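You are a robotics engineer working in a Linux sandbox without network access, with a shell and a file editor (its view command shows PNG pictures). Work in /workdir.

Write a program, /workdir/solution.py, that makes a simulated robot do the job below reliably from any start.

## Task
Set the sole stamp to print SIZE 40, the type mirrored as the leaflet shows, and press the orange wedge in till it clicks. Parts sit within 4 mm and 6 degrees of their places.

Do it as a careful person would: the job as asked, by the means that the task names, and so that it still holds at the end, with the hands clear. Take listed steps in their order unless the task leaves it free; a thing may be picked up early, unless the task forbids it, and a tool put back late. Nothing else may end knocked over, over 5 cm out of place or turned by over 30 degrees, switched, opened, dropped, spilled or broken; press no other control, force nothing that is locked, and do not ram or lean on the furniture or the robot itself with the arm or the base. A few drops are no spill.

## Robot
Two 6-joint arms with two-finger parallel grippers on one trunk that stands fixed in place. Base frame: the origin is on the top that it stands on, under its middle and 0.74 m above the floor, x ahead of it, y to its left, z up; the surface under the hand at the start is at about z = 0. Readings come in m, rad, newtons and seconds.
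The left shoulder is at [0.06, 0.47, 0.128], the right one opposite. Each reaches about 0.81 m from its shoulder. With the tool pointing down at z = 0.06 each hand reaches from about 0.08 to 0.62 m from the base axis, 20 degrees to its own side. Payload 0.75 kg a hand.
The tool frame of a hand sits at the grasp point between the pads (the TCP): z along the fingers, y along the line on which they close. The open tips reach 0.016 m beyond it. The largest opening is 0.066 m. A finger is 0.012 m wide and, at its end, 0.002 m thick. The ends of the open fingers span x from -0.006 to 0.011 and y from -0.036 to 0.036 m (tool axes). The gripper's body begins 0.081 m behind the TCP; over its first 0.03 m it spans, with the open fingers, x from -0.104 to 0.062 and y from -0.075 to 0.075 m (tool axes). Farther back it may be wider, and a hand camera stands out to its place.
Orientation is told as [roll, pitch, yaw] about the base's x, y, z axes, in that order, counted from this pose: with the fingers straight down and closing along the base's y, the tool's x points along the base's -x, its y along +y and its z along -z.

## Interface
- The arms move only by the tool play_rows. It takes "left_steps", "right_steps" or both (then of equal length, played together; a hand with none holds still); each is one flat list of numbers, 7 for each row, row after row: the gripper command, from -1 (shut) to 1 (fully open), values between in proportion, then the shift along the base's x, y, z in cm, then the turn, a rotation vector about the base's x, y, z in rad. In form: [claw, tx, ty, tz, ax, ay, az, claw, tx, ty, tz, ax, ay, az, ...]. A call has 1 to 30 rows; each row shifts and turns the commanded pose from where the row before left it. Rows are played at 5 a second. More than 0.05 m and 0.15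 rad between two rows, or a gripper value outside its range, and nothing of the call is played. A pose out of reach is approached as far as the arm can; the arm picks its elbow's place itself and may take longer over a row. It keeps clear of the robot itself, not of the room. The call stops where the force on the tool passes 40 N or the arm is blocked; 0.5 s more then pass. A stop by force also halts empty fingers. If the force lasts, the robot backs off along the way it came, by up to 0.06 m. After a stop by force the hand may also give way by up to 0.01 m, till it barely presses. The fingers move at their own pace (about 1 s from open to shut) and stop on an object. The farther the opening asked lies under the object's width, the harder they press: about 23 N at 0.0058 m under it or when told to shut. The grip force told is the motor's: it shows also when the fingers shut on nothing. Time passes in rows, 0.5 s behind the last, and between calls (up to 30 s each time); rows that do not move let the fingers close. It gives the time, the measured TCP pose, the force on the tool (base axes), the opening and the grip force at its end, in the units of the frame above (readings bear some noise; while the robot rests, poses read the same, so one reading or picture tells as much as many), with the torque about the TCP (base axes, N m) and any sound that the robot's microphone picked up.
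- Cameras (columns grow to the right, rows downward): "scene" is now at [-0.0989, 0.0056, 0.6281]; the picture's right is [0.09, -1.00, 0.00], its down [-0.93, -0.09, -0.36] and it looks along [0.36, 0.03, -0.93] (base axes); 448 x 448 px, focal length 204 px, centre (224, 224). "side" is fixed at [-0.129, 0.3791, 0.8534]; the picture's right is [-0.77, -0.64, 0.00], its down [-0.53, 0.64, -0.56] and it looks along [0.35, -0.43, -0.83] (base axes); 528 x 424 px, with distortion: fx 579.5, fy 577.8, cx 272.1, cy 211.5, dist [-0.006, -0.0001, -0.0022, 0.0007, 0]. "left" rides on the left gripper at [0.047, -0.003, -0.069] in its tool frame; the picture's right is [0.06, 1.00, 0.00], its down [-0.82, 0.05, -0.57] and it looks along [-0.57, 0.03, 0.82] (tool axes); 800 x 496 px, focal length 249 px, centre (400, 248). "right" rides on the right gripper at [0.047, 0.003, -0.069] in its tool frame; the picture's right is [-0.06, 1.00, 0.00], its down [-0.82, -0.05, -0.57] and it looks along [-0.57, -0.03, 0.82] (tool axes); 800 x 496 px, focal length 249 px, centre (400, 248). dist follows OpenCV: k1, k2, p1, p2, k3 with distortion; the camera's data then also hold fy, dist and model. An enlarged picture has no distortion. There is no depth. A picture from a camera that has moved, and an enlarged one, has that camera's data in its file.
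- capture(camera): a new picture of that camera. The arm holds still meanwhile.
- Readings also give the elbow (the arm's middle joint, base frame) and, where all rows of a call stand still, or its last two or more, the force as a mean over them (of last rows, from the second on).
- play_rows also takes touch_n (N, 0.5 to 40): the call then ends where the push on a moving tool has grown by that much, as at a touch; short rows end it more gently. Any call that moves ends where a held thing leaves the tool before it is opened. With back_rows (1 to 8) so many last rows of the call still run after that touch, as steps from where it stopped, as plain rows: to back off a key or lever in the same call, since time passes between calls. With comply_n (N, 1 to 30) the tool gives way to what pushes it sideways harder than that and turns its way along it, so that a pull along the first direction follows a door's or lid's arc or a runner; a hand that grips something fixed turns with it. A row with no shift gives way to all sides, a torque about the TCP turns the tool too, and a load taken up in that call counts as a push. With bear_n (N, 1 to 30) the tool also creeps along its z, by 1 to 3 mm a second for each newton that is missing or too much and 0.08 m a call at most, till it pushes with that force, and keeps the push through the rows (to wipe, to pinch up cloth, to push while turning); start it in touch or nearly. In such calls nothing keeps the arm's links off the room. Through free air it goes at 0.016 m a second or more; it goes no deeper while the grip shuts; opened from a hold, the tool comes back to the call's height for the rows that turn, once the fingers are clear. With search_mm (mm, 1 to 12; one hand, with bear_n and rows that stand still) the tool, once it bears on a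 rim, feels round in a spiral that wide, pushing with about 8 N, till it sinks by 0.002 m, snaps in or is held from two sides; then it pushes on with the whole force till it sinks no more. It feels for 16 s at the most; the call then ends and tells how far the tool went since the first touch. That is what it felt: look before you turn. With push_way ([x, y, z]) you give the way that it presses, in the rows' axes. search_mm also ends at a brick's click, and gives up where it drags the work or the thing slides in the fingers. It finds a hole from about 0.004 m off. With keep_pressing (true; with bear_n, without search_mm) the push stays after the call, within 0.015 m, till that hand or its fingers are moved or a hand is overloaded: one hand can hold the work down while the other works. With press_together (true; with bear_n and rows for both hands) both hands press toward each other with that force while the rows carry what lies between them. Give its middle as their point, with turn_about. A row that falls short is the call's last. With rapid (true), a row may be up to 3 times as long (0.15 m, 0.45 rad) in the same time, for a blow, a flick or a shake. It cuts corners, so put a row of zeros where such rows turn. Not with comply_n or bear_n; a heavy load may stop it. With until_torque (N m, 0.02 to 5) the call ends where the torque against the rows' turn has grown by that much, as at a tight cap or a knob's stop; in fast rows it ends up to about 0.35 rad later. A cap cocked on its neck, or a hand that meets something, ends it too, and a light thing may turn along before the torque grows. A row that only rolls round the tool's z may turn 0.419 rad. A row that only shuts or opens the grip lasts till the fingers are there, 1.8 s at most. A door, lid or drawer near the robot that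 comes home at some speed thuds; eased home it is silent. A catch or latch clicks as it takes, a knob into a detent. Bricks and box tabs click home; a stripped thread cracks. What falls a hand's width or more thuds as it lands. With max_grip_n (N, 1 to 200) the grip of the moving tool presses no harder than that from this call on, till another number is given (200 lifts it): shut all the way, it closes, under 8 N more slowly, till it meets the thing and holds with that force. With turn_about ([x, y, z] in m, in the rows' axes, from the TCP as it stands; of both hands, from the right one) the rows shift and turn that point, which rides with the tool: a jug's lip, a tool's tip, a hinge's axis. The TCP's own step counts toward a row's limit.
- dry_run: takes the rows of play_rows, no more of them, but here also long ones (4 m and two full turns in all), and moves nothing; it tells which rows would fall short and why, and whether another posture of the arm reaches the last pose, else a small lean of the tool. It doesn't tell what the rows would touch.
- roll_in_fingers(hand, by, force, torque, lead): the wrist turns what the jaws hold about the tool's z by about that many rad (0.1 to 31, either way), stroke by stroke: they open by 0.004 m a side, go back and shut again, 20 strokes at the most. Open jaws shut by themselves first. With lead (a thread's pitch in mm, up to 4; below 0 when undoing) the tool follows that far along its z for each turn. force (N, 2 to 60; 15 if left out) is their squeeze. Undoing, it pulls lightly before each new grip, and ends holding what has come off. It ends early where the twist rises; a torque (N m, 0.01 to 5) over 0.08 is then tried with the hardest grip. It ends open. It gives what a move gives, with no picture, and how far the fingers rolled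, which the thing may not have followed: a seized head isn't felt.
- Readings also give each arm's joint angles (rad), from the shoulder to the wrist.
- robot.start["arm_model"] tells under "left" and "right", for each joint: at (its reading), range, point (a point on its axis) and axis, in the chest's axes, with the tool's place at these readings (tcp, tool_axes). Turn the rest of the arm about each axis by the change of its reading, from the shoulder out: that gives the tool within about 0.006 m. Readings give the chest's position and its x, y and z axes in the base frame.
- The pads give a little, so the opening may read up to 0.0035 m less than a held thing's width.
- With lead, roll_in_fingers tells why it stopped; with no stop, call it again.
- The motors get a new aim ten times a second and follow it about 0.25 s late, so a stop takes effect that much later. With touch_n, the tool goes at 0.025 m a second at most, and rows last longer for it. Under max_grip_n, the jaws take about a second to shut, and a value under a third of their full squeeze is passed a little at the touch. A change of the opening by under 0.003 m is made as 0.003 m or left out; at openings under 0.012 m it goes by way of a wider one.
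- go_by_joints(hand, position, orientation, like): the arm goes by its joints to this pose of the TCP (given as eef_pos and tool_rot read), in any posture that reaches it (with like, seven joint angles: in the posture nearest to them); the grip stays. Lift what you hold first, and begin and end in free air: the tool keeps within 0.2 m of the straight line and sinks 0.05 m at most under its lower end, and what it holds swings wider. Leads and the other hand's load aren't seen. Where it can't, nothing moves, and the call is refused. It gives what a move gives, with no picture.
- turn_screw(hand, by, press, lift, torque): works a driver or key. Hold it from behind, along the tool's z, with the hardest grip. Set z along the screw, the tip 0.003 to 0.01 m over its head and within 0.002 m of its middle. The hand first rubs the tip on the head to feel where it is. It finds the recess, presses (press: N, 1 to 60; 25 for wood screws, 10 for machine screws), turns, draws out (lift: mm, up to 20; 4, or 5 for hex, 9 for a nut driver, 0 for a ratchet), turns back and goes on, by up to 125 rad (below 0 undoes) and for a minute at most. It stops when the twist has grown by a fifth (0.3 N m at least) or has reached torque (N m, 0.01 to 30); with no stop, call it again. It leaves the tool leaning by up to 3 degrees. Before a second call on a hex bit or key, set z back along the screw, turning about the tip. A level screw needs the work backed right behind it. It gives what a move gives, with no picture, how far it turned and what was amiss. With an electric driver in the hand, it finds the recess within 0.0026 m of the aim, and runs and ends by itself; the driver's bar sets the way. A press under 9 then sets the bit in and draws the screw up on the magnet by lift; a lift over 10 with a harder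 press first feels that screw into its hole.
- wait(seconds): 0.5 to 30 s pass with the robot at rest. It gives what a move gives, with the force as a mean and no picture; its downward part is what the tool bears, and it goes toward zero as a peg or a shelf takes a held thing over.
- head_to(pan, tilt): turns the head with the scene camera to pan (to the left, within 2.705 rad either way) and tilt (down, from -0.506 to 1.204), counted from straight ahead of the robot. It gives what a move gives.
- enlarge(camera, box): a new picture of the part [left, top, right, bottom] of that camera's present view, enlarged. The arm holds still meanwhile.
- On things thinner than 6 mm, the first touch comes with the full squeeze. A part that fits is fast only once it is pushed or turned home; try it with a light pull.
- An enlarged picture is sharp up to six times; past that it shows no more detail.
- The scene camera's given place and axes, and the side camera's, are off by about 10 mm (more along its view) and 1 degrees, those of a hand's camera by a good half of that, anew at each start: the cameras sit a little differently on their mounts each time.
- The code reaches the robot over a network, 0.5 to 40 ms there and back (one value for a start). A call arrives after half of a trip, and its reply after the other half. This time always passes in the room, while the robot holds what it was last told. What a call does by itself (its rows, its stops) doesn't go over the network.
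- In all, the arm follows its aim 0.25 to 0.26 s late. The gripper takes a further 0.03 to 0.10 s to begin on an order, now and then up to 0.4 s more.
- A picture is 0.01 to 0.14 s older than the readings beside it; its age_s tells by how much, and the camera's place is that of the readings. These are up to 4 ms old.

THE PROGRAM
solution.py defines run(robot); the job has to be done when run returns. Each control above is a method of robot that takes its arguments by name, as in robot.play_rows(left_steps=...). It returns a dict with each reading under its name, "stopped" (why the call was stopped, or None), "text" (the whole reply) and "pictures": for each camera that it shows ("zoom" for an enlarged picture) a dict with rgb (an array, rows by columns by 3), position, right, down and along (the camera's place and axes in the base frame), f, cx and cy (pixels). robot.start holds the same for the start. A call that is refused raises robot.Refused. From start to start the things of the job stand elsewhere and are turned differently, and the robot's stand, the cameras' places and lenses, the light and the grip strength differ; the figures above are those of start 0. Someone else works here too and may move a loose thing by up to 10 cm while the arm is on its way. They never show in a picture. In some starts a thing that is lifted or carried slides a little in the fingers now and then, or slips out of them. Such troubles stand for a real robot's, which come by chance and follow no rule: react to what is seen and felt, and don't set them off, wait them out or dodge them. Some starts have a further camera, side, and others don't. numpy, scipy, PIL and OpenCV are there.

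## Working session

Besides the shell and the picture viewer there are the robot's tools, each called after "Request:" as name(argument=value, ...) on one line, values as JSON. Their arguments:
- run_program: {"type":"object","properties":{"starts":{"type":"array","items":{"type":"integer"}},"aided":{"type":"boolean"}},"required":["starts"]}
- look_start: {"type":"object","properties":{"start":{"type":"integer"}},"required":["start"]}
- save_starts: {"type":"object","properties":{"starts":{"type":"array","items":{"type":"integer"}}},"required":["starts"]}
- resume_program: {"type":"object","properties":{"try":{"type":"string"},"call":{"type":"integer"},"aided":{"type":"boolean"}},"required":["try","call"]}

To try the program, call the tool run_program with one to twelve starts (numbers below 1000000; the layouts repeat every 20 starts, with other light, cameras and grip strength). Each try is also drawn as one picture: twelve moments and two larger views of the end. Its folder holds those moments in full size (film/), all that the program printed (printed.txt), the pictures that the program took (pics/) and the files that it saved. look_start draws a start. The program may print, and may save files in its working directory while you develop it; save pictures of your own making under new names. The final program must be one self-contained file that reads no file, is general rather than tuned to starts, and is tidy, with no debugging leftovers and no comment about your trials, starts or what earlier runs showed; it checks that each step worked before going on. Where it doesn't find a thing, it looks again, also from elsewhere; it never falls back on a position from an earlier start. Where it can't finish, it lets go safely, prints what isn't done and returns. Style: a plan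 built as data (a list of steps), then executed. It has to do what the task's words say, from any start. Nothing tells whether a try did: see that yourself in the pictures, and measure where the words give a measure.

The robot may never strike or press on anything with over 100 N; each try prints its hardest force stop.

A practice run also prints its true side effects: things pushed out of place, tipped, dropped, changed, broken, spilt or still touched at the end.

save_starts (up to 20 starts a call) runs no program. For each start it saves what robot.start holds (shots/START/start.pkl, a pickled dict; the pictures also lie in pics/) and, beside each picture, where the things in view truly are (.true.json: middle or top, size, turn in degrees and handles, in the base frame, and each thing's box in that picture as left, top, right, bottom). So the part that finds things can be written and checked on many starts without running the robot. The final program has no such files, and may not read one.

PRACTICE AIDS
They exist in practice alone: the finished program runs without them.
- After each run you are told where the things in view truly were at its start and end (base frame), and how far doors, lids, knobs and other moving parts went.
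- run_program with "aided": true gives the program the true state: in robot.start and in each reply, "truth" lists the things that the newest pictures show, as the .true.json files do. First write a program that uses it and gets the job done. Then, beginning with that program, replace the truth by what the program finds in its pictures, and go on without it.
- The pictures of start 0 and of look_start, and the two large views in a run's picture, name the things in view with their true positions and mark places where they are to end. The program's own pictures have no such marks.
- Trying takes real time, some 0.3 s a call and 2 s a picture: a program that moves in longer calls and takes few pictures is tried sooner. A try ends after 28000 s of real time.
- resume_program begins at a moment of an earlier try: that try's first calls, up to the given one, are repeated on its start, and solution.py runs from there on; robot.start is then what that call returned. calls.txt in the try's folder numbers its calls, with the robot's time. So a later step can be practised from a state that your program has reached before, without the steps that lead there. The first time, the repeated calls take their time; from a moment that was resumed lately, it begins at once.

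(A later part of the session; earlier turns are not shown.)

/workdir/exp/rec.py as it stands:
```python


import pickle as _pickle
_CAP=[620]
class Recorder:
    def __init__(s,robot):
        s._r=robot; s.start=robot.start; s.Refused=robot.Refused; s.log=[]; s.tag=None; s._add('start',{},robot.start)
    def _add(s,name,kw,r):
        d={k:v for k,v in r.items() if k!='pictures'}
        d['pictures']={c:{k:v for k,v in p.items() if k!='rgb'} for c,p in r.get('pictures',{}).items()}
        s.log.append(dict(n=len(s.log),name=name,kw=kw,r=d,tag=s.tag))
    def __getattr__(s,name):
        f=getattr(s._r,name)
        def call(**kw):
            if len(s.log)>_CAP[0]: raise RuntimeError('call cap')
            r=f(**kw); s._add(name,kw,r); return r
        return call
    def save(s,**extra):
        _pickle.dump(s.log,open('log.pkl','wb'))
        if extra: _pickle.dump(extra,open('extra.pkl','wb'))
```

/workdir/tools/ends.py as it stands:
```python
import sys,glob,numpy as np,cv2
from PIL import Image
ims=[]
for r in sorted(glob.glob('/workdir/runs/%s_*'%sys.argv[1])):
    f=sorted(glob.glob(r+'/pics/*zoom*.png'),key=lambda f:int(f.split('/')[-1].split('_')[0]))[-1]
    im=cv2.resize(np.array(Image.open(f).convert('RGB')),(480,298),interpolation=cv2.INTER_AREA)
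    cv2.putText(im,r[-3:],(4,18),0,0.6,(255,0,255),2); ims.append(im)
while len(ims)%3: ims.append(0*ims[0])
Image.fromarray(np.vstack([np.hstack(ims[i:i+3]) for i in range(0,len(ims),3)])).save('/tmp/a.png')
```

```bash
cd /workdir && ls && cat tools/build.sh && diff -r src src_bak12 | head -200
```

```text
data
exp
final_candidate1.py
layouts.txt
pics
runs
shots
solution.py
src
src_bak10
src_bak11
src_bak12
src_bak8
src_bak9
start0
tools
#!/bin/sh
cd /workdir; if [ -z "$1" ]; then cat src/*.py > solution.py; else cat src/*.py exp/rec.py exp/dbg.py exp/$1.py > solution.py; fi; python3 -c "import solution" && wc -l solution.py
diff -r src/i_looking.py src_bak12/i_looking.py
234c234
<         """The outline of what lies on the holder besides the seated pieces, as seen from straight over a point.
---
>         """The outline of what lies on the holder besides the known pieces, as seen from straight over a point.
239,240d238
<         self.scan(shot)
<         world.pieces = [piece for piece in world.pieces if not world.astray(piece)]
diff -r src/j_job.py src_bak12/j_job.py
6d5
< OVER_TYPE, OVER_RIM = 20 * MM, 5 * MM
97c96
<         """Refit the carried piece in a new shot; gives the shot."""
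---
>         """Refit the carried piece in a new shot; gives the shot and the hold."""
102c101
<         return shot
---
>         return shot, load.hold
120,121c119,120
<         self.look_at_load(2.5)
<         goal = grip.target @ self.load.hold
---
>         _, hold = self.look_at_load(2.5)
>         goal = grip.target @ hold
129c128
<         world, arm, load, name, size = self.world, grip.arm, self.load, piece.model.name, piece.model.size
---
>         world, arm, hold, name, size = self.world, grip.arm, self.load.hold, piece.model.name, piece.model.size
131c130
<         entry = min(low + size[0] / 2 + ENTRY_GAP, (low + high) / 2)
---
>         entry = low + size[0] / 2 + np.clip((high - low - size[0]) / 2, 0, ENTRY_GAP)
133d131
<         floor, down = -HOLDER.slot[2], SEAT_LIFT - HOLDER.slot[2]
139,141d136
<         def tool_pose(x, foot):
<             return slot_pose(x, foot) @ load.hold
< 
143,151c138
<             return (inv(world.holder.T) @ arm.T @ inv(load.hold))[0, 3]
< 
<         def sink(start, end, sideways, least_room):
<             """Line the piece up with its foot at one height and lower it to another; tells whether it got there."""
<             self.refit_holder(self.look_at_load(1.6))
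<             self.make_sure_of_room(tool_pose(entry, down), least_room)
<             arm.settle(tool_pose(entry, start), sideways, 2.5 * MM, 4)
<             arm.glide(tool_pose(entry, end), 3 * MM, free=False)
<             return arm.miss(tool_pose(entry, end))[2] < 6 * MM
---
>             return (inv(world.holder.T) @ arm.T @ inv(hold))[0, 3]
153c140,141
<         self.travel(arm, raised(tool_pose(entry, 0), (piece.model, load.hold)), piece, load.hold)
---
>         self.travel(arm, raised(slot_pose(entry, 0) @ hold, (piece.model, hold)), piece, hold)
>         down = SEAT_LIFT - HOLDER.slot[2]
155c143,150
<             if sink(OVER_TYPE, OVER_RIM, 2 * MM, -2.5 * MM) and sink(OVER_RIM, down, 1.1 * MM, -1 * MM):
---
>             for sideways, least_room in ((3 * MM, -2.5 * MM), (1.1 * MM, -1 * MM)):
>                 shot, hold = self.look_at_load(1.6)
>                 self.refit_holder(shot)
>                 goal = slot_pose(entry, down) @ hold
>                 self.make_sure_of_room(goal, least_room)
>                 arm.settle(slot_pose(entry, 5 * MM) @ hold, sideways, 2.5 * MM, 4)
>             arm.glide(goal, 3 * MM, free=False)
>             if arm.miss(goal)[2] < 6 * MM:
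157c152
<             arm.glide(raised(tool_pose(entry, 0), (piece.model, load.hold)))
---
>             arm.glide(raised(goal, (piece.model, hold)))
162,163c157,158
<             arm.settle(tool_pose(entry, down), 3 * MM, tries=2)
<             arm.glide(tool_pose(place_of(name) - 2 * MM, down), 2 * MM, free=False)
---
>             arm.settle(goal, 3 * MM, tries=2)
>             arm.glide(slot_pose(place_of(name) - 2 * MM, down) @ hold, 2 * MM, free=False)
165,166c160,161
<             arm.glide(tool_pose(reached() + 1 * MM, floor - 0.5 * MM), 2 * MM, free=False)
<         self.release(size[1] + 10 * MM, slot_pose(max(reached(), place_of(name)), floor))
---
>             arm.glide(slot_pose(reached() + 1 * MM, -HOLDER.slot[2] - 0.5 * MM) @ hold, 2 * MM, free=False)
>         self.release(size[1] + 10 * MM, slot_pose(max(reached(), place_of(name)), -HOLDER.slot[2]))
177a173
>         world.pieces = [piece for piece in world.pieces if not world.astray(piece)]
182,185c178,181
<             gaps = {piece: np.abs(along - world.in_holder(piece)[0, 3]).min() - piece.model.size[0] / 2
<                     for piece in world.in_slot()}
<             if min(gaps.values(), default=np.inf) < 16 * MM and np.abs(across).max() < HOLDER.slot[1] + 3 * MM:
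<                 self.set_aside(min(gaps, key=gaps.get))
---
>             near = [piece for piece in world.in_slot()
>                     if np.abs(along - world.in_holder(piece)[0, 3]).min() < piece.model.size[0] / 2 + 16 * MM]
>             if near and np.abs(across).max() < HOLDER.slot[1] + 3 * MM:
>                 self.set_aside(near[0])
201c197
<         part = PARTS[next((name for name in ROW if not world.seated(world.piece(name))), ROW[-1])]
---
>         part = PARTS[next(name for name in ROW if not world.seated(world.piece(name)))]
```

```bash
cd /workdir && tools/build.sh && awk 'length>118' solution.py | head && python3 -m pyflakes solution.py 2>/dev/null | head; sed -n 1,60p src/j_job.py; sed -n 90,225p src/j_job.py
```

```text
2433 solution.py


# ---------------------------------------------------------------- the job

TOUCH, MOST_PUSH = 6.0, 28.0
OVER_TYPE, OVER_RIM = 20 * MM, 5 * MM


@dataclass
class Load:
    """A piece in a hand: the tool's pose in the piece's frame, and one at which it can safely be let go."""

    piece: Piece
    grip: Grip
    hold: np.ndarray
    safe_place: np.ndarray


class Job(Observer):
    def __init__(self, robot):
        super().__init__(robot)
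        self.load = None
        self.checked = self.presses = 0
        self.move_failed = False
        self.failed_grips = {}

    def find(self, name):
        """The piece of this name, after as many close looks as it takes to be sure of it."""
        for _ in range(8):
            if not self.world.piece(name):
                self.search(name)
            piece = self.world.piece(name)
            if self.settled(piece):
                break
            self.inspect(piece)
        return piece

    def settled(self, piece):
        """Whether more looks at a piece are not worth while."""
        return self.world.sure_of(piece) or piece.looks >= 3

    def is_set(self, name):
        piece = self.world.piece(name)
        return self.world.seated(piece) and self.settled(piece)

    def locked(self):
        """Whether a click was heard since the type was found to be right."""
        return self.checked >= len(TYPE) and any(arm.clicks for arm in self.arms)

    def move_part(self, name):
        """Bring a part one grip nearer to its place."""
        self.move_failed = True
        piece = self.find(name)
        if not self.is_set(name):
            failed = self.failed_grips.setdefault(name, [])
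            grip = Planner(self.world, self.arms, piece, failed).next_grip()
            failed.append(piece.T @ grip.hold)
            if self.approach(piece, grip) and not self.is_set(name):
                self.pick_up(piece, grip)
                (self.insert if grip.into_slot else self.set_down)(piece, grip)
        hold = inv(pose(turn_onto(closing, Y) @ inside[:3, :3], inside[:3, 3] * (1, 0, 1)))
        self.load = Load(piece, grip, hold, arm.T)
        self.checked = min(self.checked, ROW.index(piece.model.name))
        arm.open_to(0.0, grip.width)
        arm.glide(raised(goal, (piece.model, hold)))

    def look_at_load(self, zoom):
        """Refit the carried piece in a new shot; gives the shot."""
        load, arm = self.load, self.load.grip.arm
        shot = arm.look(apply(arm.T @ inv(load.hold), (0, 0, 0)), zoom)
        load.hold = self.refit_load(shot, arm.T, load.piece.model, load.hold)
        load.piece.move_to(arm.T @ inv(load.hold))
        return shot

    def make_sure_of_room(self, goal, least):
        arm, piece = self.load.grip.arm, self.load.piece
        if room(arm, self.world.obstacles(without=piece), goal, [arm.gap], spare=-0.03) < least:
            raise Trouble(f"the {piece.model.name} has slid too far in the fingers")

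    def release(self, opening, resting):
        """Open the fingers, leaving the piece at that pose, and draw the hand up."""
        arm, piece = self.load.grip.arm, self.load.piece
        arm.open_to(opening)
        self.load = None
        piece.move_to(resting)
        arm.glide(raised(arm.T, height=CRUISE + 8 * MM))

    def set_down(self, piece, grip):
        arm, hold = grip.arm, self.load.hold
        self.travel(arm, raised(grip.target @ hold, (piece.model, hold)), piece, hold)
        self.look_at_load(2.5)
        goal = grip.target @ self.load.hold
        self.make_sure_of_room(goal, 0.0)
        arm.settle(shifted(goal, 8 * MM * Z), 3 * MM, 2 * MM)
        arm.glide(shifted(goal, -2 * MM * Z), 3 * MM, free=False)
        piece.looks = 0
        self.release(grip.opening, shifted(grip.target, arm.miss(goal)[:3] * (1, 1, 0)))

    def insert(self, piece, grip):
        world, arm, load, name, size = self.world, grip.arm, self.load, piece.model.name, piece.model.size
        low, high = free_span(world, piece)
        entry = min(low + size[0] / 2 + ENTRY_GAP, (low + high) / 2)
        spin = np.pi * round(heading(inv(world.holder.T) @ grip.target) / np.pi)
        floor, down = -HOLDER.slot[2], SEAT_LIFT - HOLDER.slot[2]

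        def slot_pose(x, foot):
            """The piece's pose with its middle at x and its foot so high over the slot's mouth."""
            return world.holder.T @ level_pose(x, 0, foot + size[2] / 2, spin)

        def tool_pose(x, foot):
            return slot_pose(x, foot) @ load.hold

        def reached():
            return (inv(world.holder.T) @ arm.T @ inv(load.hold))[0, 3]

        def sink(start, end, sideways, least_room):
            """Line the piece up with its foot at one height and lower it to another; tells whether it got there."""
            self.refit_holder(self.look_at_load(1.6))
            self.make_sure_of_room(tool_pose(entry, down), least_room)
            arm.settle(tool_pose(entry, start), sideways, 2.5 * MM, 4)
            arm.glide(tool_pose(entry, end), 3 * MM, free=False)
            return arm.miss(tool_pose(entry, end))[2] < 6 * MM

        self.travel(arm, raised(tool_pose(entry, 0), (piece.model, load.hold)), piece, load.hold)
        for _ in range(4):
            if sink(OVER_TYPE, OVER_RIM, 2 * MM, -2.5 * MM) and sink(OVER_RIM, down, 1.1 * MM, -1 * MM):
                break
            arm.glide(raised(tool_pose(entry, 0), (piece.model, load.hold)))
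        else:
            world.forget_neighbour(name)
            raise Trouble(f"the {name} does not enter the slot")
        if name != "wedge":
            arm.settle(tool_pose(entry, down), 3 * MM, tries=2)
            arm.glide(tool_pose(place_of(name) - 2 * MM, down), 2 * MM, free=False)
            # Let go while it hangs and presses on its neighbour, a thin piece would spring back and topple.
            arm.glide(tool_pose(reached() + 1 * MM, floor - 0.5 * MM), 2 * MM, free=False)
        self.release(size[1] + 10 * MM, slot_pose(max(reached(), place_of(name)), floor))
        world.close_up(piece)
        self.examine(arm, piece)

    def holder_suspect(self):
        """Whether a failed move has left a part missing, or lying on the holder and not in its place."""
        return self.move_failed and not self.locked() and any(
            piece is None or self.world.astray(piece) for piece in map(self.world.piece, ROW))

    def clear_holder(self):
        """Take off what has fallen onto the holder; where it lies down in the slot, its neighbour goes first."""
        world, self.move_failed = self.world, False
        outline = self.fallen(world.holder.T[:3, 3])
        outline = None if outline is None else self.fallen(outline.mean(axis=0))
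        if outline is not None:
            along, across, _ = apply(inv(world.holder.T), outline).T
            gaps = {piece: np.abs(along - world.in_holder(piece)[0, 3]).min() - piece.model.size[0] / 2
                    for piece in world.in_slot()}
            if min(gaps.values(), default=np.inf) < 16 * MM and np.abs(across).max() < HOLDER.slot[1] + 3 * MM:
                self.set_aside(min(gaps, key=gaps.get))
            else:
                self.pinch_off(outline)
        self.survey()

    def set_aside(self, piece):
        grip = Planner(self.world, self.arms, piece).first_of(2, piece.T, -1.2 * MM)
        if not grip or not self.approach(piece, grip):
            raise Trouble(f"no way to take the {piece.model.name} out again")
        self.pick_up(piece, grip)
        self.set_down(piece, grip)
        self.move_failed = True

    def pinch_off(self, outline):
        """Grip whatever has this outline as it comes, and let it down on the table."""
        world = self.world
        part = PARTS[next((name for name in ROW if not world.seated(world.piece(name))), ROW[-1])]
        height = world.holder.T[2, 3] - HOLDER.slot[2] + part.size[2] / 2
        piece = Piece([Reading(part, level_pose(*outline.mean(axis=0)[:2], height, heading(world.holder.T)), 0)])
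        failed = self.failed_grips.setdefault("fallen", [])
        grip = Planner(world, self.arms, piece, failed).blind_grip(outline)
        arm, goal = grip.arm, piece.T @ grip.hold
        failed.append(goal)
        arm.opening = grip.opening
        self.travel(arm, raised(goal))
        arm.settle(raised(goal, height=CRUISE - 6 * MM), 1.2 * MM, 3 * MM)
        arm.glide(goal, 4 * MM, free=False)
        hold = inv(piece.T) @ arm.T
        world.pieces.append(piece)
        self.load = Load(piece, grip, hold, grip.target @ hold)
        self.let_go()

    def check_row(self, names):
        """Read these parts of the row anew, in a view from over the holder."""
        pieces = [self.world.piece(name) for name in names]
        shot = self.look_at_holder(self.world.holder.T[:3, 3], 72 * DEG, 0.17, 2.2)
        for piece in [piece for piece in pieces if piece and self.belies(shot, piece)]:
            self.inspect(piece)
        if not all(map(self.is_set, names)):
            raise Trouble("the row is not as it should be")
        if not self.locked():
```

Request:
run_program(starts=[160,161,162,163,164,165,166,167,168,169,170,171])

```text
start 160: the program ran to its end; ended at 694 s after 268 calls; force stops 0; side effects: none; picture: runs/043_start160/film.png
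truly, at the start (base frame, m): type holder middle [0.247, 0.021, 0.014], turned -174.0 degrees; letter z type middle [0.318, -0.286, 0.021], turned -66.0 degrees; letter s type middle [0.232, -0.171, 0.021], turned -139.0 degrees; letter e type middle [0.269, -0.257, 0.021], turned -38.0 degrees; letter i type middle [0.273, -0.114, 0.006], turned -82.0 degrees; figure four type middle [0.272, 0.352, 0.013], turned -26.0 degrees; figure nought type middle [0.317, 0.337, 0.008], turned 158.0 degrees; type spacer middle [0.238, 0.239, 0.02], turned -95.0 degrees; lock wedge middle [0.313, 0.164, 0.016], turned -11.0 degrees; figure seven type middle [0.277, 0.22, 0.021], turned -90.0 degrees; stamp leaflet middle [0.499, 0.051, 0.133], turned -81.0 degrees; figure board middle [0.235, 0.22, 0.004], turned -90.0 degrees; letter r type middle [0.277, -0.22, 0.021], turned -90.0 degrees; figure three type middle [0.205, 0.274, 0.021], turned -90.0 degrees; letter board middle [0.235, -0.22, 0.004], turned -90.0 degrees; letter l type middle [0.205, -0.22, 0.021], turned -90.0 degrees
truly, at the end (base frame, m): type holder middle [0.247, 0.021, 0.014], turned -174.0 degrees; letter z type middle [0.24, 0.035, 0.029], turned 6.0 degrees; letter s type middle [0.212, 0.032, 0.029], turned 7.0 degrees; letter e type middle [0.255, 0.036, 0.029], turned -174.0 degrees; letter i type middle [0.226, 0.034, 0.029], turned 6.0 degrees; figure four type middle [0.282, 0.039, 0.029], turned -174.0 degrees; figure nought type middle [0.299, 0.04, 0.029], turned -174.0 degrees; type spacer middle [0.267, 0.037, 0.028], turned 6.0 degrees; lock wedge middle [0.194, 0.03, 0.033], turned 8.0 degrees; figure three type middle [0.205, 0.274, 0.021], turned -90.0 degrees; figure seven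 type middle [0.277, 0.22, 0.021], turned -90.0 degrees; letter l type middle [0.205, -0.22, 0.021], turned -90.0 degrees; letter r type middle [0.277, -0.22, 0.021], turned -90.0 degrees; figure board middle [0.235, 0.22, 0.004], turned -90.0 degrees; letter board middle [0.235, -0.22, 0.004], turned -90.0 degrees; folded blue t-shirt middle [0.204, 0.788, 0.037], turned -89.0 degrees
Done: the type is set and the wedge has clicked in.

start 161: the program ran to its end; ended at 739 s after 294 calls; force stops 0; side effects: none; picture: runs/043_start161/film.png
truly, at the start (base frame, m): type holder middle [0.268, 0.001, 0.014], turned -96.0 degrees; letter z type middle [0.2, -0.1, 0.011], turned 171.0 degrees; letter s type middle [0.16, -0.26, 0.021], turned 177.0 degrees; letter e type middle [0.219, -0.179, 0.021], turned 87.0 degrees; letter i type middle [0.325, -0.342, 0.011], turned 10.0 degrees; figure four type middle [0.198, 0.337, 0.013], turned 10.0 degrees; figure nought type middle [0.302, 0.168, 0.021], turned -45.0 degrees; type spacer middle [0.245, 0.288, 0.02], turned -89.0 degrees; lock wedge middle [0.142, 0.226, 0.014], turned -180.0 degrees; letter r type middle [0.277, -0.22, 0.021], turned -90.0 degrees; figure seven type middle [0.277, 0.22, 0.021], turned -90.0 degrees; stamp leaflet middle [0.471, -0.076, 0.133], turned -89.0 degrees; letter board middle [0.235, -0.22, 0.004], turned -90.0 degrees; letter l type middle [0.205, -0.22, 0.021], turned -90.0 degrees; figure board middle [0.235, 0.22, 0.004], turned -90.0 degrees; figure three type middle [0.205, 0.274, 0.021], turned -90.0 degrees
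truly, at the end (base frame, m): type holder middle [0.268, 0.001, 0.014], turned -96.0 degrees; letter z type middle [0.252, -0.003, 0.029], turned -96.0 degrees; letter s type middle [0.249, -0.031, 0.029], turned 84.0 degrees; letter e type middle [0.254, 0.012, 0.029], turned -96.0 degrees; letter i type middle [0.251, -0.017, 0.029], turned -96.0 degrees; figure four type middle [0.257, 0.038, 0.029], turned -96.0 degrees; figure nought type middle [0.259, 0.055, 0.029], turned 84.0 degrees; type spacer middle [0.255, 0.024, 0.028], turned -96.0 degrees; lock wedge middle [0.247, -0.049, 0.033], turned -96.0 degrees; figure three type middle [0.205, 0.274, 0.021], turned -90.0 degrees; letter l type middle [0.205, -0.22, 0.021], turned -90.0 degrees; letter r type middle [0.277, -0.22, 0.021], turned -90.0 degrees; figure seven type middle [0.277, 0.22, 0.021], turned -90.0 degrees; letter board middle [0.235, -0.22, 0.004], turned -90.0 degrees; figure board middle [0.235, 0.22, 0.004], turned -90.0 degrees; folded blue t-shirt middle [0.205, 0.788, 0.037], turned -89.0 degrees
Done: the type is set and the wedge has clicked in.

start 162: the program ran to its end; ended at 612 s after 249 calls; force stops 0; side effects: none; picture: runs/043_start162/film.png
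truly, at the start (base frame, m): type holder middle [0.184, 0.0, 0.014], turned 90.0 degrees; letter z type middle [0.134, -0.285, 0.009], turned -68.0 degrees; letter s type middle [0.169, -0.227, 0.021], turned 0.0 degrees; letter e type middle [0.228, -0.278, 0.021], turned -115.0 degrees; letter i type middle [0.225, -0.149, 0.021], turned -71.0 degrees; figure four type middle [0.247, 0.309, 0.021], turned -116.0 degrees; figure nought type middle [0.298, 0.251, 0.021], turned 38.0 degrees; type spacer middle [0.16, 0.263, 0.02], turned 131.0 degrees; lock wedge middle [0.173, 0.131, 0.016], turned -94.0 degrees; stamp leaflet middle [0.465, 0.101, 0.133], turned -87.0 degrees; letter r type middle [0.277, -0.22, 0.021], turned -90.0 degrees; letter l type middle [0.205, -0.22, 0.021], turned -90.0 degrees; letter board middle [0.235, -0.22, 0.004], turned -90.0 degrees; figure seven type middle [0.277, 0.22, 0.021], turned -90.0 degrees; figure board middle [0.235, 0.22, 0.004], turned -90.0 degrees; figure three type middle [0.205, 0.274, 0.021], turned -90.0 degrees
truly, at the end (base frame, m): type holder middle [0.184, 0.0, 0.014], turned 90.0 degrees; letter z type middle [0.199, 0.006, 0.029], turned -90.0 degrees; letter s type middle [0.199, 0.033, 0.029], turned 90.0 degrees; letter e type middle [0.199, -0.01, 0.029], turned 90.0 degrees; letter i type middle [0.199, 0.02, 0.029], turned -90.0 degrees; figure four type middle [0.199, -0.036, 0.029], turned 90.0 degrees; figure nought type middle [0.199, -0.053, 0.029], turned 90.0 degrees; type spacer middle [0.199, -0.022, 0.028], turned 90.0 degrees; lock wedge middle [0.199, 0.052, 0.033], turned -90.0 degrees; figure three type middle [0.205, 0.274, 0.021], turned -90.0 degrees; letter l type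 middle [0.205, -0.22, 0.021], turned -90.0 degrees; letter r type middle [0.277, -0.22, 0.021], turned -90.0 degrees; figure seven type middle [0.277, 0.22, 0.021], turned -90.0 degrees; letter board middle [0.235, -0.22, 0.004], turned -90.0 degrees; figure board middle [0.235, 0.22, 0.004], turned -90.0 degrees; folded blue t-shirt middle [0.205, 0.788, 0.037], turned -89.0 degrees
Done: the type is set and the wedge has clicked in.

start 163: the program ran to its end; ended at 796 s after 327 calls; force stops 0; side effects: none; picture: runs/043_start163/film.png
truly, at the start (base frame, m): type holder middle [0.194, 0.082, 0.014], turned 177.0 degrees; letter z type middle [0.165, -0.181, 0.021], turned -159.0 degrees; letter s type middle [0.344, -0.13, 0.008], turned -35.0 degrees; letter e type middle [0.177, -0.108, 0.021], turned -110.0 degrees; letter i type middle [0.161, -0.225, 0.021], turned 131.0 degrees; figure four type middle [0.191, 0.406, 0.013], turned -178.0 degrees; figure nought type middle [0.339, 0.212, 0.008], turned -52.0 degrees; type spacer middle [0.234, 0.275, 0.02], turned 178.0 degrees; lock wedge middle [0.313, 0.356, 0.011], turned 7.0 degrees; letter r type middle [0.277, -0.17, 0.021], turned -90.0 degrees; letter board middle [0.235, -0.17, 0.004], turned -90.0 degrees; letter l type middle [0.205, -0.17, 0.021], turned -90.0 degrees; stamp leaflet middle [0.484, 0.133, 0.133], turned -91.0 degrees; figure seven type middle [0.266, 0.273, 0.021], turned -83.0 degrees; figure three type middle [0.189, 0.318, 0.021], turned -83.0 degrees; figure board middle [0.225, 0.268, 0.004], turned -83.0 degrees
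truly, at the end (base frame, m): type holder middle [0.194, 0.082, 0.014], turned 177.0 degrees; letter z type middle [0.189, 0.097, 0.029], turned -3.0 degrees; letter s type middle [0.161, 0.098, 0.029], turned -2.0 degrees; letter e type middle [0.204, 0.096, 0.029], turned 177.0 degrees; letter i type middle [0.175, 0.098, 0.029], turned 178.0 degrees; figure four type middle [0.231, 0.095, 0.029], turned 177.0 degrees; figure nought type middle [0.248, 0.094, 0.029], turned -3.0 degrees; type spacer middle [0.216, 0.095, 0.028], turned 177.0 degrees; lock wedge middle [0.143, 0.099, 0.033], turned 177.0 degrees; figure three type middle [0.189, 0.318, 0.021], turned -83.0 degrees; figure seven type middle [0.267, 0.273, 0.021], turned -83.0 degrees; figure board middle [0.225, 0.268, 0.004], turned -83.0 degrees; letter l type middle [0.205, -0.17, 0.021], turned -90.0 degrees; letter r type middle [0.277, -0.17, 0.021], turned -90.0 degrees; letter board middle [0.235, -0.17, 0.004], turned -90.0 degrees; stamp leaflet middle [0.484, 0.133, 0.133], turned -91.0 degrees
Done: the type is set and the wedge has clicked in.

start 164: the program ran to its end; ended at 669 s after 290 calls; force stops 0; side effects: none; picture: runs/043_start164/film.png
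truly, at the start (base frame, m): type holder middle [0.317, -0.005, 0.014], turned 122.0 degrees; letter z type middle [0.452, -0.222, 0.009], turned 61.0 degrees; letter s type middle [0.416, -0.153, 0.021], turned -64.0 degrees; letter e type middle [0.302, -0.332, 0.007], turned -170.0 degrees; letter i type middle [0.286, -0.142, 0.021], turned -130.0 degrees; figure four type middle [0.305, 0.22, 0.021], turned -90.0 degrees; figure nought type middle [0.264, 0.21, 0.021], turned 61.0 degrees; type spacer middle [0.375, 0.34, 0.012], turned -44.0 degrees; lock wedge middle [0.239, 0.255, 0.012], turned -180.0 degrees; letter l type middle [0.305, -0.22, 0.021], turned -90.0 degrees; letter r type middle [0.377, -0.22, 0.021], turned -90.0 degrees; letter board middle [0.335, -0.22, 0.004], turned -90.0 degrees; figure seven type middle [0.377, 0.22, 0.021], turned -90.0 degrees; figure board middle [0.335, 0.22, 0.004], turned -90.0 degrees; figure three type middle [0.305, 0.274, 0.021], turned -90.0 degrees; stamp leaflet middle [0.591, 0.059, 0.133], turned -79.0 degrees
truly, at the end (base frame, m): type holder middle [0.317, -0.005, 0.014], turned 122.0 degrees; letter z type middle [0.326, 0.008, 0.029], turned 122.0 degrees; letter s type middle [0.311, 0.034, 0.029], turned -58.0 degrees; letter e type middle [0.335, -0.005, 0.029], turned 122.0 degrees; letter i type middle [0.319, 0.02, 0.029], turned -58.0 degrees; figure four type middle [0.349, -0.027, 0.029], turned 122.0 degrees; figure nought type middle [0.358, -0.042, 0.029], turned 122.0 degrees; type spacer middle [0.341, -0.015, 0.028], turned -58.0 degrees; lock wedge middle [0.303, 0.048, 0.033], turned -59.0 degrees; figure three type middle [0.305, 0.274, 0.021], turned -90.0 degrees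; letter l type middle [0.305, -0.22, 0.021], turned -90.0 degrees; letter board middle [0.335, -0.22, 0.004], turned -90.0 degrees; figure board middle [0.335, 0.22, 0.004], turned -90.0 degrees; letter r type middle [0.377, -0.22, 0.021], turned -90.0 degrees; figure seven type middle [0.377, 0.22, 0.021], turned -90.0 degrees; folded blue t-shirt middle [0.305, 0.788, 0.037], turned -89.0 degrees
Done: the type is set and the wedge has clicked in.

start 165: the program ran to its end; ended at 751 s after 297 calls; force stops 0; side effects: none; picture: runs/043_start165/film.png
truly, at the start (base frame, m): type holder middle [0.237, 0.006, 0.014], turned 151.0 degrees; letter z type middle [0.228, -0.187, 0.021], turned -95.0 degrees; letter s type middle [0.279, -0.297, 0.021], turned 172.0 degrees; letter e type middle [0.319, -0.201, 0.021], turned 80.0 degrees; letter i type middle [0.159, -0.18, 0.021], turned 123.0 degrees; figure four type middle [0.262, 0.348, 0.013], turned 169.0 degrees; figure nought type middle [0.307, 0.277, 0.021], turned -51.0 degrees; type spacer middle [0.171, 0.334, 0.005], turned 124.0 degrees; lock wedge middle [0.151, 0.217, 0.016], turned -152.0 degrees; stamp leaflet middle [0.476, 0.106, 0.133], turned -85.0 degrees; letter r type middle [0.277, -0.22, 0.021], turned -90.0 degrees; figure seven type middle [0.277, 0.22, 0.021], turned -90.0 degrees; letter l type middle [0.205, -0.22, 0.021], turned -90.0 degrees; letter board middle [0.235, -0.22, 0.004], turned -90.0 degrees; figure board middle [0.235, 0.22, 0.004], turned -90.0 degrees; figure three type middle [0.205, 0.274, 0.021], turned -90.0 degrees
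truly, at the end (base frame, m): type holder middle [0.237, 0.006, 0.014], turned 151.0 degrees; letter z type middle [0.239, 0.022, 0.029], turned -29.0 degrees; letter s type middle [0.215, 0.035, 0.029], turned -28.0 degrees; letter e type middle [0.253, 0.014, 0.029], turned 151.0 degrees; letter i type middle [0.227, 0.029, 0.029], turned 152.0 degrees; figure four type middle [0.276, 0.001, 0.029], turned 151.0 degrees; figure nought type middle [0.29, -0.007, 0.029], turned -29.0 degrees; type spacer middle [0.263, 0.008, 0.028], turned 151.0 degrees; lock wedge middle [0.199, 0.044, 0.033], turned -29.0 degrees; figure three type middle [0.206, 0.272, 0.021], turned -90.0 degrees; letter l type middle [0.205, -0.22, 0.021], turned -90.0 degrees; figure seven type middle [0.278, 0.218, 0.021], turned -90.0 degrees; letter r type middle [0.277, -0.22, 0.021], turned -90.0 degrees; figure board middle [0.236, 0.218, 0.004], turned -90.0 degrees; letter board middle [0.235, -0.22, 0.004], turned -90.0 degrees; folded blue t-shirt middle [0.205, 0.788, 0.037], turned -89.0 degrees
Trouble: the right arm stopped: stopped in row 14 (right hand): the held thing left the tool; the commanded pose is now the measured one
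Done: the type is set and the wedge has clicked in.

start 166: the program ran to its end; ended at 704 s after 303 calls; force stops 0; side effects: none; picture: runs/043_start166/film.png
truly, at the start (base frame, m): type holder middle [0.288, 0.008, 0.014], turned 84.0 degrees; letter z type middle [0.224, -0.147, 0.009], turned 2.0 degrees; letter s type middle [0.419, -0.254, 0.021], turned 34.0 degrees; letter e type middle [0.402, -0.3, 0.021], turned 148.0 degrees; letter i type middle [0.341, -0.164, 0.021], turned -93.0 degrees; figure four type middle [0.357, 0.336, 0.01], turned 144.0 degrees; figure nought type middle [0.417, 0.214, 0.021], turned 142.0 degrees; type spacer middle [0.369, 0.356, 0.012], turned 100.0 degrees; lock wedge middle [0.27, 0.205, 0.016], turned 177.0 degrees; letter l type middle [0.305, -0.22, 0.021], turned -90.0 degrees; letter r type middle [0.377, -0.22, 0.021], turned -90.0 degrees; letter board middle [0.335, -0.22, 0.004], turned -90.0 degrees; figure seven type middle [0.377, 0.22, 0.021], turned -90.0 degrees; figure board middle [0.335, 0.22, 0.004], turned -90.0 degrees; figure three type middle [0.305, 0.274, 0.021], turned -90.0 degrees; stamp leaflet middle [0.609, 0.026, 0.133], turned -88.0 degrees
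truly, at the end (base frame, m): type holder middle [0.288, 0.008, 0.014], turned 84.0 degrees; letter z type middle [0.304, 0.013, 0.029], turned 84.0 degrees; letter s type middle [0.306, 0.04, 0.029], turned -96.0 degrees; letter e type middle [0.302, -0.003, 0.029], turned 84.0 degrees; letter i type middle [0.305, 0.027, 0.029], turned -96.0 degrees; figure four type middle [0.3, -0.029, 0.029], turned 84.0 degrees; figure nought type middle [0.298, -0.046, 0.029], turned -96.0 degrees; type spacer middle [0.301, -0.015, 0.028], turned 84.0 degrees; lock wedge middle [0.308, 0.058, 0.033], turned -95.0 degrees; figure three type middle [0.305, 0.274, 0.021], turned -90.0 degrees; letter l type middle [0.305, -0.22, 0.021], turned -90.0 degrees; letter board middle [0.335, -0.22, 0.004], turned -90.0 degrees; letter r type middle [0.377, -0.22, 0.021], turned -90.0 degrees; figure board middle [0.335, 0.22, 0.004], turned -90.0 degrees; figure seven type middle [0.377, 0.22, 0.021], turned -90.0 degrees; folded blue t-shirt middle [0.305, 0.788, 0.037], turned -89.0 degrees
Done: the type is set and the wedge has clicked in.

start 167: the program ran to its end; ended at 915 s after 358 calls; force stops 0; side effects: none; picture: runs/043_start167/film.png
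truly, at the start (base frame, m): type holder middle [0.334, 0.092, 0.014], turned 178.0 degrees; letter z type middle [0.273, -0.21, 0.021], turned 1.0 degrees; letter s type middle [0.447, -0.18, 0.008], turned -27.0 degrees; letter e type middle [0.258, -0.251, 0.021], turned -101.0 degrees; letter i type middle [0.381, -0.048, 0.006], turned -3.0 degrees; figure four type middle [0.262, 0.338, 0.021], turned 13.0 degrees; figure nought type middle [0.29, 0.199, 0.021], turned -22.0 degrees; type spacer middle [0.374, 0.391, 0.012], turned 13.0 degrees; lock wedge middle [0.335, 0.208, 0.016], turned 146.0 degrees; figure seven type middle [0.377, 0.27, 0.021], turned -90.0 degrees; figure three type middle [0.305, 0.324, 0.021], turned -90.0 degrees; letter l type middle [0.305, -0.17, 0.021], turned -90.0 degrees; figure board middle [0.335, 0.27, 0.004], turned -90.0 degrees; letter r type middle [0.377, -0.17, 0.021], turned -90.0 degrees; letter board middle [0.335, -0.17, 0.004], turned -90.0 degrees; stamp leaflet middle [0.602, 0.039, 0.133], turned -93.0 degrees
truly, at the end (base frame, m): type holder middle [0.334, 0.092, 0.014], turned 178.0 degrees; letter z type middle [0.328, 0.107, 0.029], turned -2.0 degrees; letter s type middle [0.3, 0.108, 0.029], turned 178.0 degrees; letter e type middle [0.343, 0.107, 0.029], turned 178.0 degrees; letter i type middle [0.314, 0.108, 0.029], turned -2.0 degrees; figure four type middle [0.37, 0.106, 0.029], turned 178.0 degrees; figure nought type middle [0.387, 0.105, 0.029], turned -2.0 degrees; type spacer middle [0.355, 0.106, 0.028], turned 178.0 degrees; lock wedge middle [0.282, 0.109, 0.033], turned 178.0 degrees; figure three type middle [0.305, 0.324, 0.021], turned -90.0 degrees; figure board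 middle [0.335, 0.27, 0.004], turned -90.0 degrees; figure seven type middle [0.377, 0.27, 0.021], turned -90.0 degrees; letter l type middle [0.305, -0.17, 0.021], turned -90.0 degrees; letter board middle [0.335, -0.17, 0.004], turned -90.0 degrees; letter r type middle [0.377, -0.17, 0.021], turned -90.0 degrees
Trouble: the left arm stopped: stopped in row 6 (left hand): the held thing left the tool; the commanded pose is now the measured one
Trouble: the 0 is not where it was
Done: the type is set and the wedge has clicked in.

start 168: the program ran to its end; ended at 665 s after 282 calls; force stops 0; side effects: none; picture: runs/043_start168/film.png
truly, at the start (base frame, m): type holder middle [0.361, 0.042, 0.014], turned 109.0 degrees; letter z type middle [0.414, -0.163, 0.021], turned 179.0 degrees; letter s type middle [0.33, -0.093, 0.021], turned 59.0 degrees; letter e type middle [0.257, -0.259, 0.021], turned -92.0 degrees; letter i type middle [0.346, -0.217, 0.021], turned 58.0 degrees; figure four type middle [0.305, 0.27, 0.021], turned -90.0 degrees; figure nought type middle [0.218, 0.287, 0.011], turned 86.0 degrees; type spacer middle [0.361, 0.395, 0.012], turned -77.0 degrees; lock wedge middle [0.331, 0.214, 0.016], turned -139.0 degrees; letter l type middle [0.305, -0.17, 0.021], turned -90.0 degrees; letter r type middle [0.377, -0.17, 0.021], turned -90.0 degrees; figure seven type middle [0.377, 0.27, 0.021], turned -90.0 degrees; letter board middle [0.335, -0.17, 0.004], turned -90.0 degrees; figure board middle [0.335, 0.27, 0.004], turned -90.0 degrees; figure three type middle [0.305, 0.324, 0.021], turned -90.0 degrees; stamp leaflet middle [0.601, 0.088, 0.133], turned -90.0 degrees
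truly, at the end (base frame, m): type holder middle [0.361, 0.042, 0.014], turned 109.0 degrees; letter z type middle [0.373, 0.053, 0.029], turned -71.0 degrees; letter s type middle [0.365, 0.079, 0.029], turned 109.0 degrees; letter e type middle [0.379, 0.038, 0.029], turned 109.0 degrees; letter i type middle [0.369, 0.066, 0.029], turned 109.0 degrees; figure four type middle [0.387, 0.013, 0.029], turned 109.0 degrees; figure nought type middle [0.393, -0.003, 0.029], turned -71.0 degrees; type spacer middle [0.383, 0.027, 0.028], turned -71.0 degrees; lock wedge middle [0.359, 0.097, 0.033], turned -72.0 degrees; figure three type middle [0.305, 0.324, 0.021], turned -90.0 degrees; figure board middle [0.335, 0.27, 0.004], turned -90.0 degrees; figure seven type middle [0.377, 0.27, 0.021], turned -90.0 degrees; letter l type middle [0.305, -0.17, 0.021], turned -90.0 degrees; letter board middle [0.335, -0.17, 0.004], turned -90.0 degrees; letter r type middle [0.377, -0.17, 0.021], turned -90.0 degrees
Done: the type is set and the wedge has clicked in.

start 169: the program ran to its end; ended at 935 s after 383 calls; force stops 0; side effects: none; picture: runs/043_start169/film.png
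truly, at the start (base frame, m): type holder middle [0.351, -0.049, 0.014], turned -172.0 degrees; letter z type middle [0.319, -0.387, 0.009], turned -10.0 degrees; letter s type middle [0.407, -0.329, 0.021], turned -53.0 degrees; letter e type middle [0.447, -0.272, 0.007], turned 171.0 degrees; letter i type middle [0.364, -0.184, 0.021], turned 171.0 degrees; figure four type middle [0.303, 0.293, 0.01], turned 20.0 degrees; figure nought type middle [0.388, 0.052, 0.011], turned -166.0 degrees; type spacer middle [0.329, 0.299, 0.012], turned -39.0 degrees; lock wedge middle [0.266, 0.131, 0.016], turned -85.0 degrees; letter r type middle [0.377, -0.27, 0.021], turned -90.0 degrees; letter l type middle [0.305, -0.27, 0.021], turned -90.0 degrees; figure seven type middle [0.377, 0.17, 0.021], turned -90.0 degrees; letter board middle [0.335, -0.27, 0.004], turned -90.0 degrees; figure board middle [0.335, 0.17, 0.004], turned -90.0 degrees; figure three type middle [0.305, 0.224, 0.021], turned -90.0 degrees; stamp leaflet middle [0.588, 0.018, 0.133], turned -84.0 degrees
truly, at the end (base frame, m): type holder middle [0.342, -0.102, 0.014], turned -167.0 degrees; letter z type middle [0.333, -0.089, 0.029], turned 13.0 degrees; letter s type middle [0.306, -0.095, 0.029], turned 13.0 degrees; letter e type middle [0.348, -0.085, 0.029], turned -167.0 degrees; letter i type middle [0.319, -0.092, 0.029], turned 13.0 degrees; figure four type middle [0.374, -0.079, 0.029], turned -167.0 degrees; figure nought type middle [0.39, -0.075, 0.029], turned -167.0 degrees; type spacer middle [0.36, -0.083, 0.028], turned -167.0 degrees; lock wedge middle [0.288, -0.099, 0.033], turned 13.0 degrees; letter l type middle [0.305, -0.27, 0.021], turned -90.0 degrees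; letter board middle [0.335, -0.27, 0.004], turned -90.0 degrees; letter r type middle [0.377, -0.27, 0.021], turned -90.0 degrees; figure three type middle [0.305, 0.224, 0.021], turned -90.0 degrees; figure board middle [0.335, 0.17, 0.004], turned -90.0 degrees; figure seven type middle [0.377, 0.17, 0.021], turned -90.0 degrees; folded blue t-shirt middle [0.304, 0.738, 0.037], turned -89.0 degrees
Trouble: the holder is not where it was
Done: the type is set and the wedge has clicked in.

start 170: the program ran to its end; ended at 743 s after 309 calls; force stops 0; side effects: none; picture: runs/043_start170/film.png
truly, at the start (base frame, m): type holder middle [0.264, 0.0, 0.014], turned -83.0 degrees; letter z type middle [0.225, -0.337, 0.009], turned 43.0 degrees; letter s type middle [0.228, -0.262, 0.021], turned -108.0 degrees; letter e type middle [0.118, -0.197, 0.007], turned -7.0 degrees; letter i type middle [0.187, -0.098, 0.006], turned -83.0 degrees; figure four type middle [0.254, 0.346, 0.013], turned -133.0 degrees; figure nought type middle [0.306, 0.298, 0.021], turned 88.0 degrees; type spacer middle [0.263, 0.298, 0.02], turned 68.0 degrees; lock wedge middle [0.165, 0.135, 0.016], turned -38.0 degrees; stamp leaflet middle [0.469, -0.016, 0.133], turned -88.0 degrees; letter r type middle [0.277, -0.22, 0.021], turned -90.0 degrees; letter l type middle [0.205, -0.22, 0.021], turned -90.0 degrees; letter board middle [0.235, -0.22, 0.004], turned -90.0 degrees; figure seven type middle [0.277, 0.22, 0.021], turned -90.0 degrees; figure board middle [0.235, 0.22, 0.004], turned -90.0 degrees; figure three type middle [0.205, 0.274, 0.021], turned -90.0 degrees
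truly, at the end (base frame, m): type holder middle [0.264, 0.0, 0.014], turned -83.0 degrees; letter z type middle [0.249, -0.008, 0.029], turned -83.0 degrees; letter s type middle [0.253, -0.035, 0.029], turned 97.0 degrees; letter e type middle [0.248, 0.008, 0.029], turned -83.0 degrees; letter i type middle [0.251, -0.022, 0.029], turned -83.0 degrees; figure four type middle [0.245, 0.034, 0.029], turned -83.0 degrees; figure nought type middle [0.242, 0.051, 0.029], turned -83.0 degrees; type spacer middle [0.247, 0.02, 0.028], turned -83.0 degrees; lock wedge middle [0.255, -0.053, 0.033], turned 97.0 degrees; figure three type middle [0.205, 0.274, 0.021], turned -90.0 degrees; letter l type middle [0.205, -0.22, 0.021], turned -90.0 degrees; letter r type middle [0.277, -0.22, 0.021], turned -90.0 degrees; figure seven type middle [0.277, 0.22, 0.021], turned -90.0 degrees; letter board middle [0.235, -0.22, 0.004], turned -90.0 degrees; figure board middle [0.235, 0.22, 0.004], turned -90.0 degrees; folded blue t-shirt middle [0.204, 0.788, 0.037], turned -89.0 degrees
Done: the type is set and the wedge has clicked in.

start 171: the program ran to its end; ended at 985 s after 388 calls; force stops 0; side effects: none; picture: runs/043_start171/film.png
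truly, at the start (base frame, m): type holder middle [0.21, -0.039, 0.014], turned 65.0 degrees; letter z type middle [0.192, -0.152, 0.011], turned -9.0 degrees; letter s type middle [0.316, -0.3, 0.021], turned 124.0 degrees; letter e type middle [0.217, -0.375, 0.011], turned -82.0 degrees; letter i type middle [0.118, -0.254, 0.011], turned 84.0 degrees; figure four type middle [0.211, 0.284, 0.011], turned -177.0 degrees; figure nought type middle [0.171, 0.168, 0.021], turned -70.0 degrees; type spacer middle [0.23, 0.189, 0.02], turned 95.0 degrees; lock wedge middle [0.332, 0.069, 0.011], turned -34.0 degrees; stamp leaflet middle [0.468, -0.058, 0.133], turned -93.0 degrees; figure seven type middle [0.277, 0.17, 0.021], turned -90.0 degrees; figure board middle [0.235, 0.17, 0.004], turned -90.0 degrees; figure three type middle [0.205, 0.224, 0.021], turned -90.0 degrees; letter r type middle [0.277, -0.27, 0.021], turned -90.0 degrees; letter l type middle [0.205, -0.27, 0.021], turned -90.0 degrees; letter board middle [0.235, -0.27, 0.004], turned -90.0 degrees
truly, at the end (base frame, m): type holder middle [0.21, -0.039, 0.014], turned 65.0 degrees; letter z type middle [0.226, -0.04, 0.029], turned 65.0 degrees; letter s type middle [0.238, -0.015, 0.029], turned 65.0 degrees; letter e type middle [0.219, -0.054, 0.029], turned 65.0 degrees; letter i type middle [0.232, -0.027, 0.029], turned -115.0 degrees; figure four type middle [0.208, -0.078, 0.029], turned 65.0 degrees; figure nought type middle [0.202, -0.093, 0.029], turned -115.0 degrees; type spacer middle [0.215, -0.065, 0.028], turned 65.0 degrees; lock wedge middle [0.246, 0.002, 0.033], turned -115.0 degrees; letter l type middle [0.205, -0.27, 0.021], turned -90.0 degrees; letter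 r type middle [0.277, -0.27, 0.021], turned -90.0 degrees; figure three type middle [0.205, 0.224, 0.021], turned -90.0 degrees; letter board middle [0.235, -0.27, 0.004], turned -90.0 degrees; figure seven type middle [0.277, 0.17, 0.021], turned -90.0 degrees; figure board middle [0.235, 0.17, 0.004], turned -90.0 degrees; folded blue t-shirt middle [0.204, 0.738, 0.037], turned -89.0 degrees
Trouble: the left arm stopped: stopped in row 9 (left hand): the held thing left the tool; the commanded pose is now the measured one
Trouble: the 0 is not where it was
Trouble: the right arm stopped: stopped in row 10 (right hand): the held thing left the tool; the commanded pose is now the measured one
Done: the type is set and the wedge has clicked in.
```

```bash
cd /workdir && cp solution.py final_candidate2.py && cp -r src src_bak13 && python3 tools/ends.py 043 && ls -la /tmp/a.png
```

```text
-rw-r--r-- 1 agent agent 1917390 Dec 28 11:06 /tmp/a.png
```

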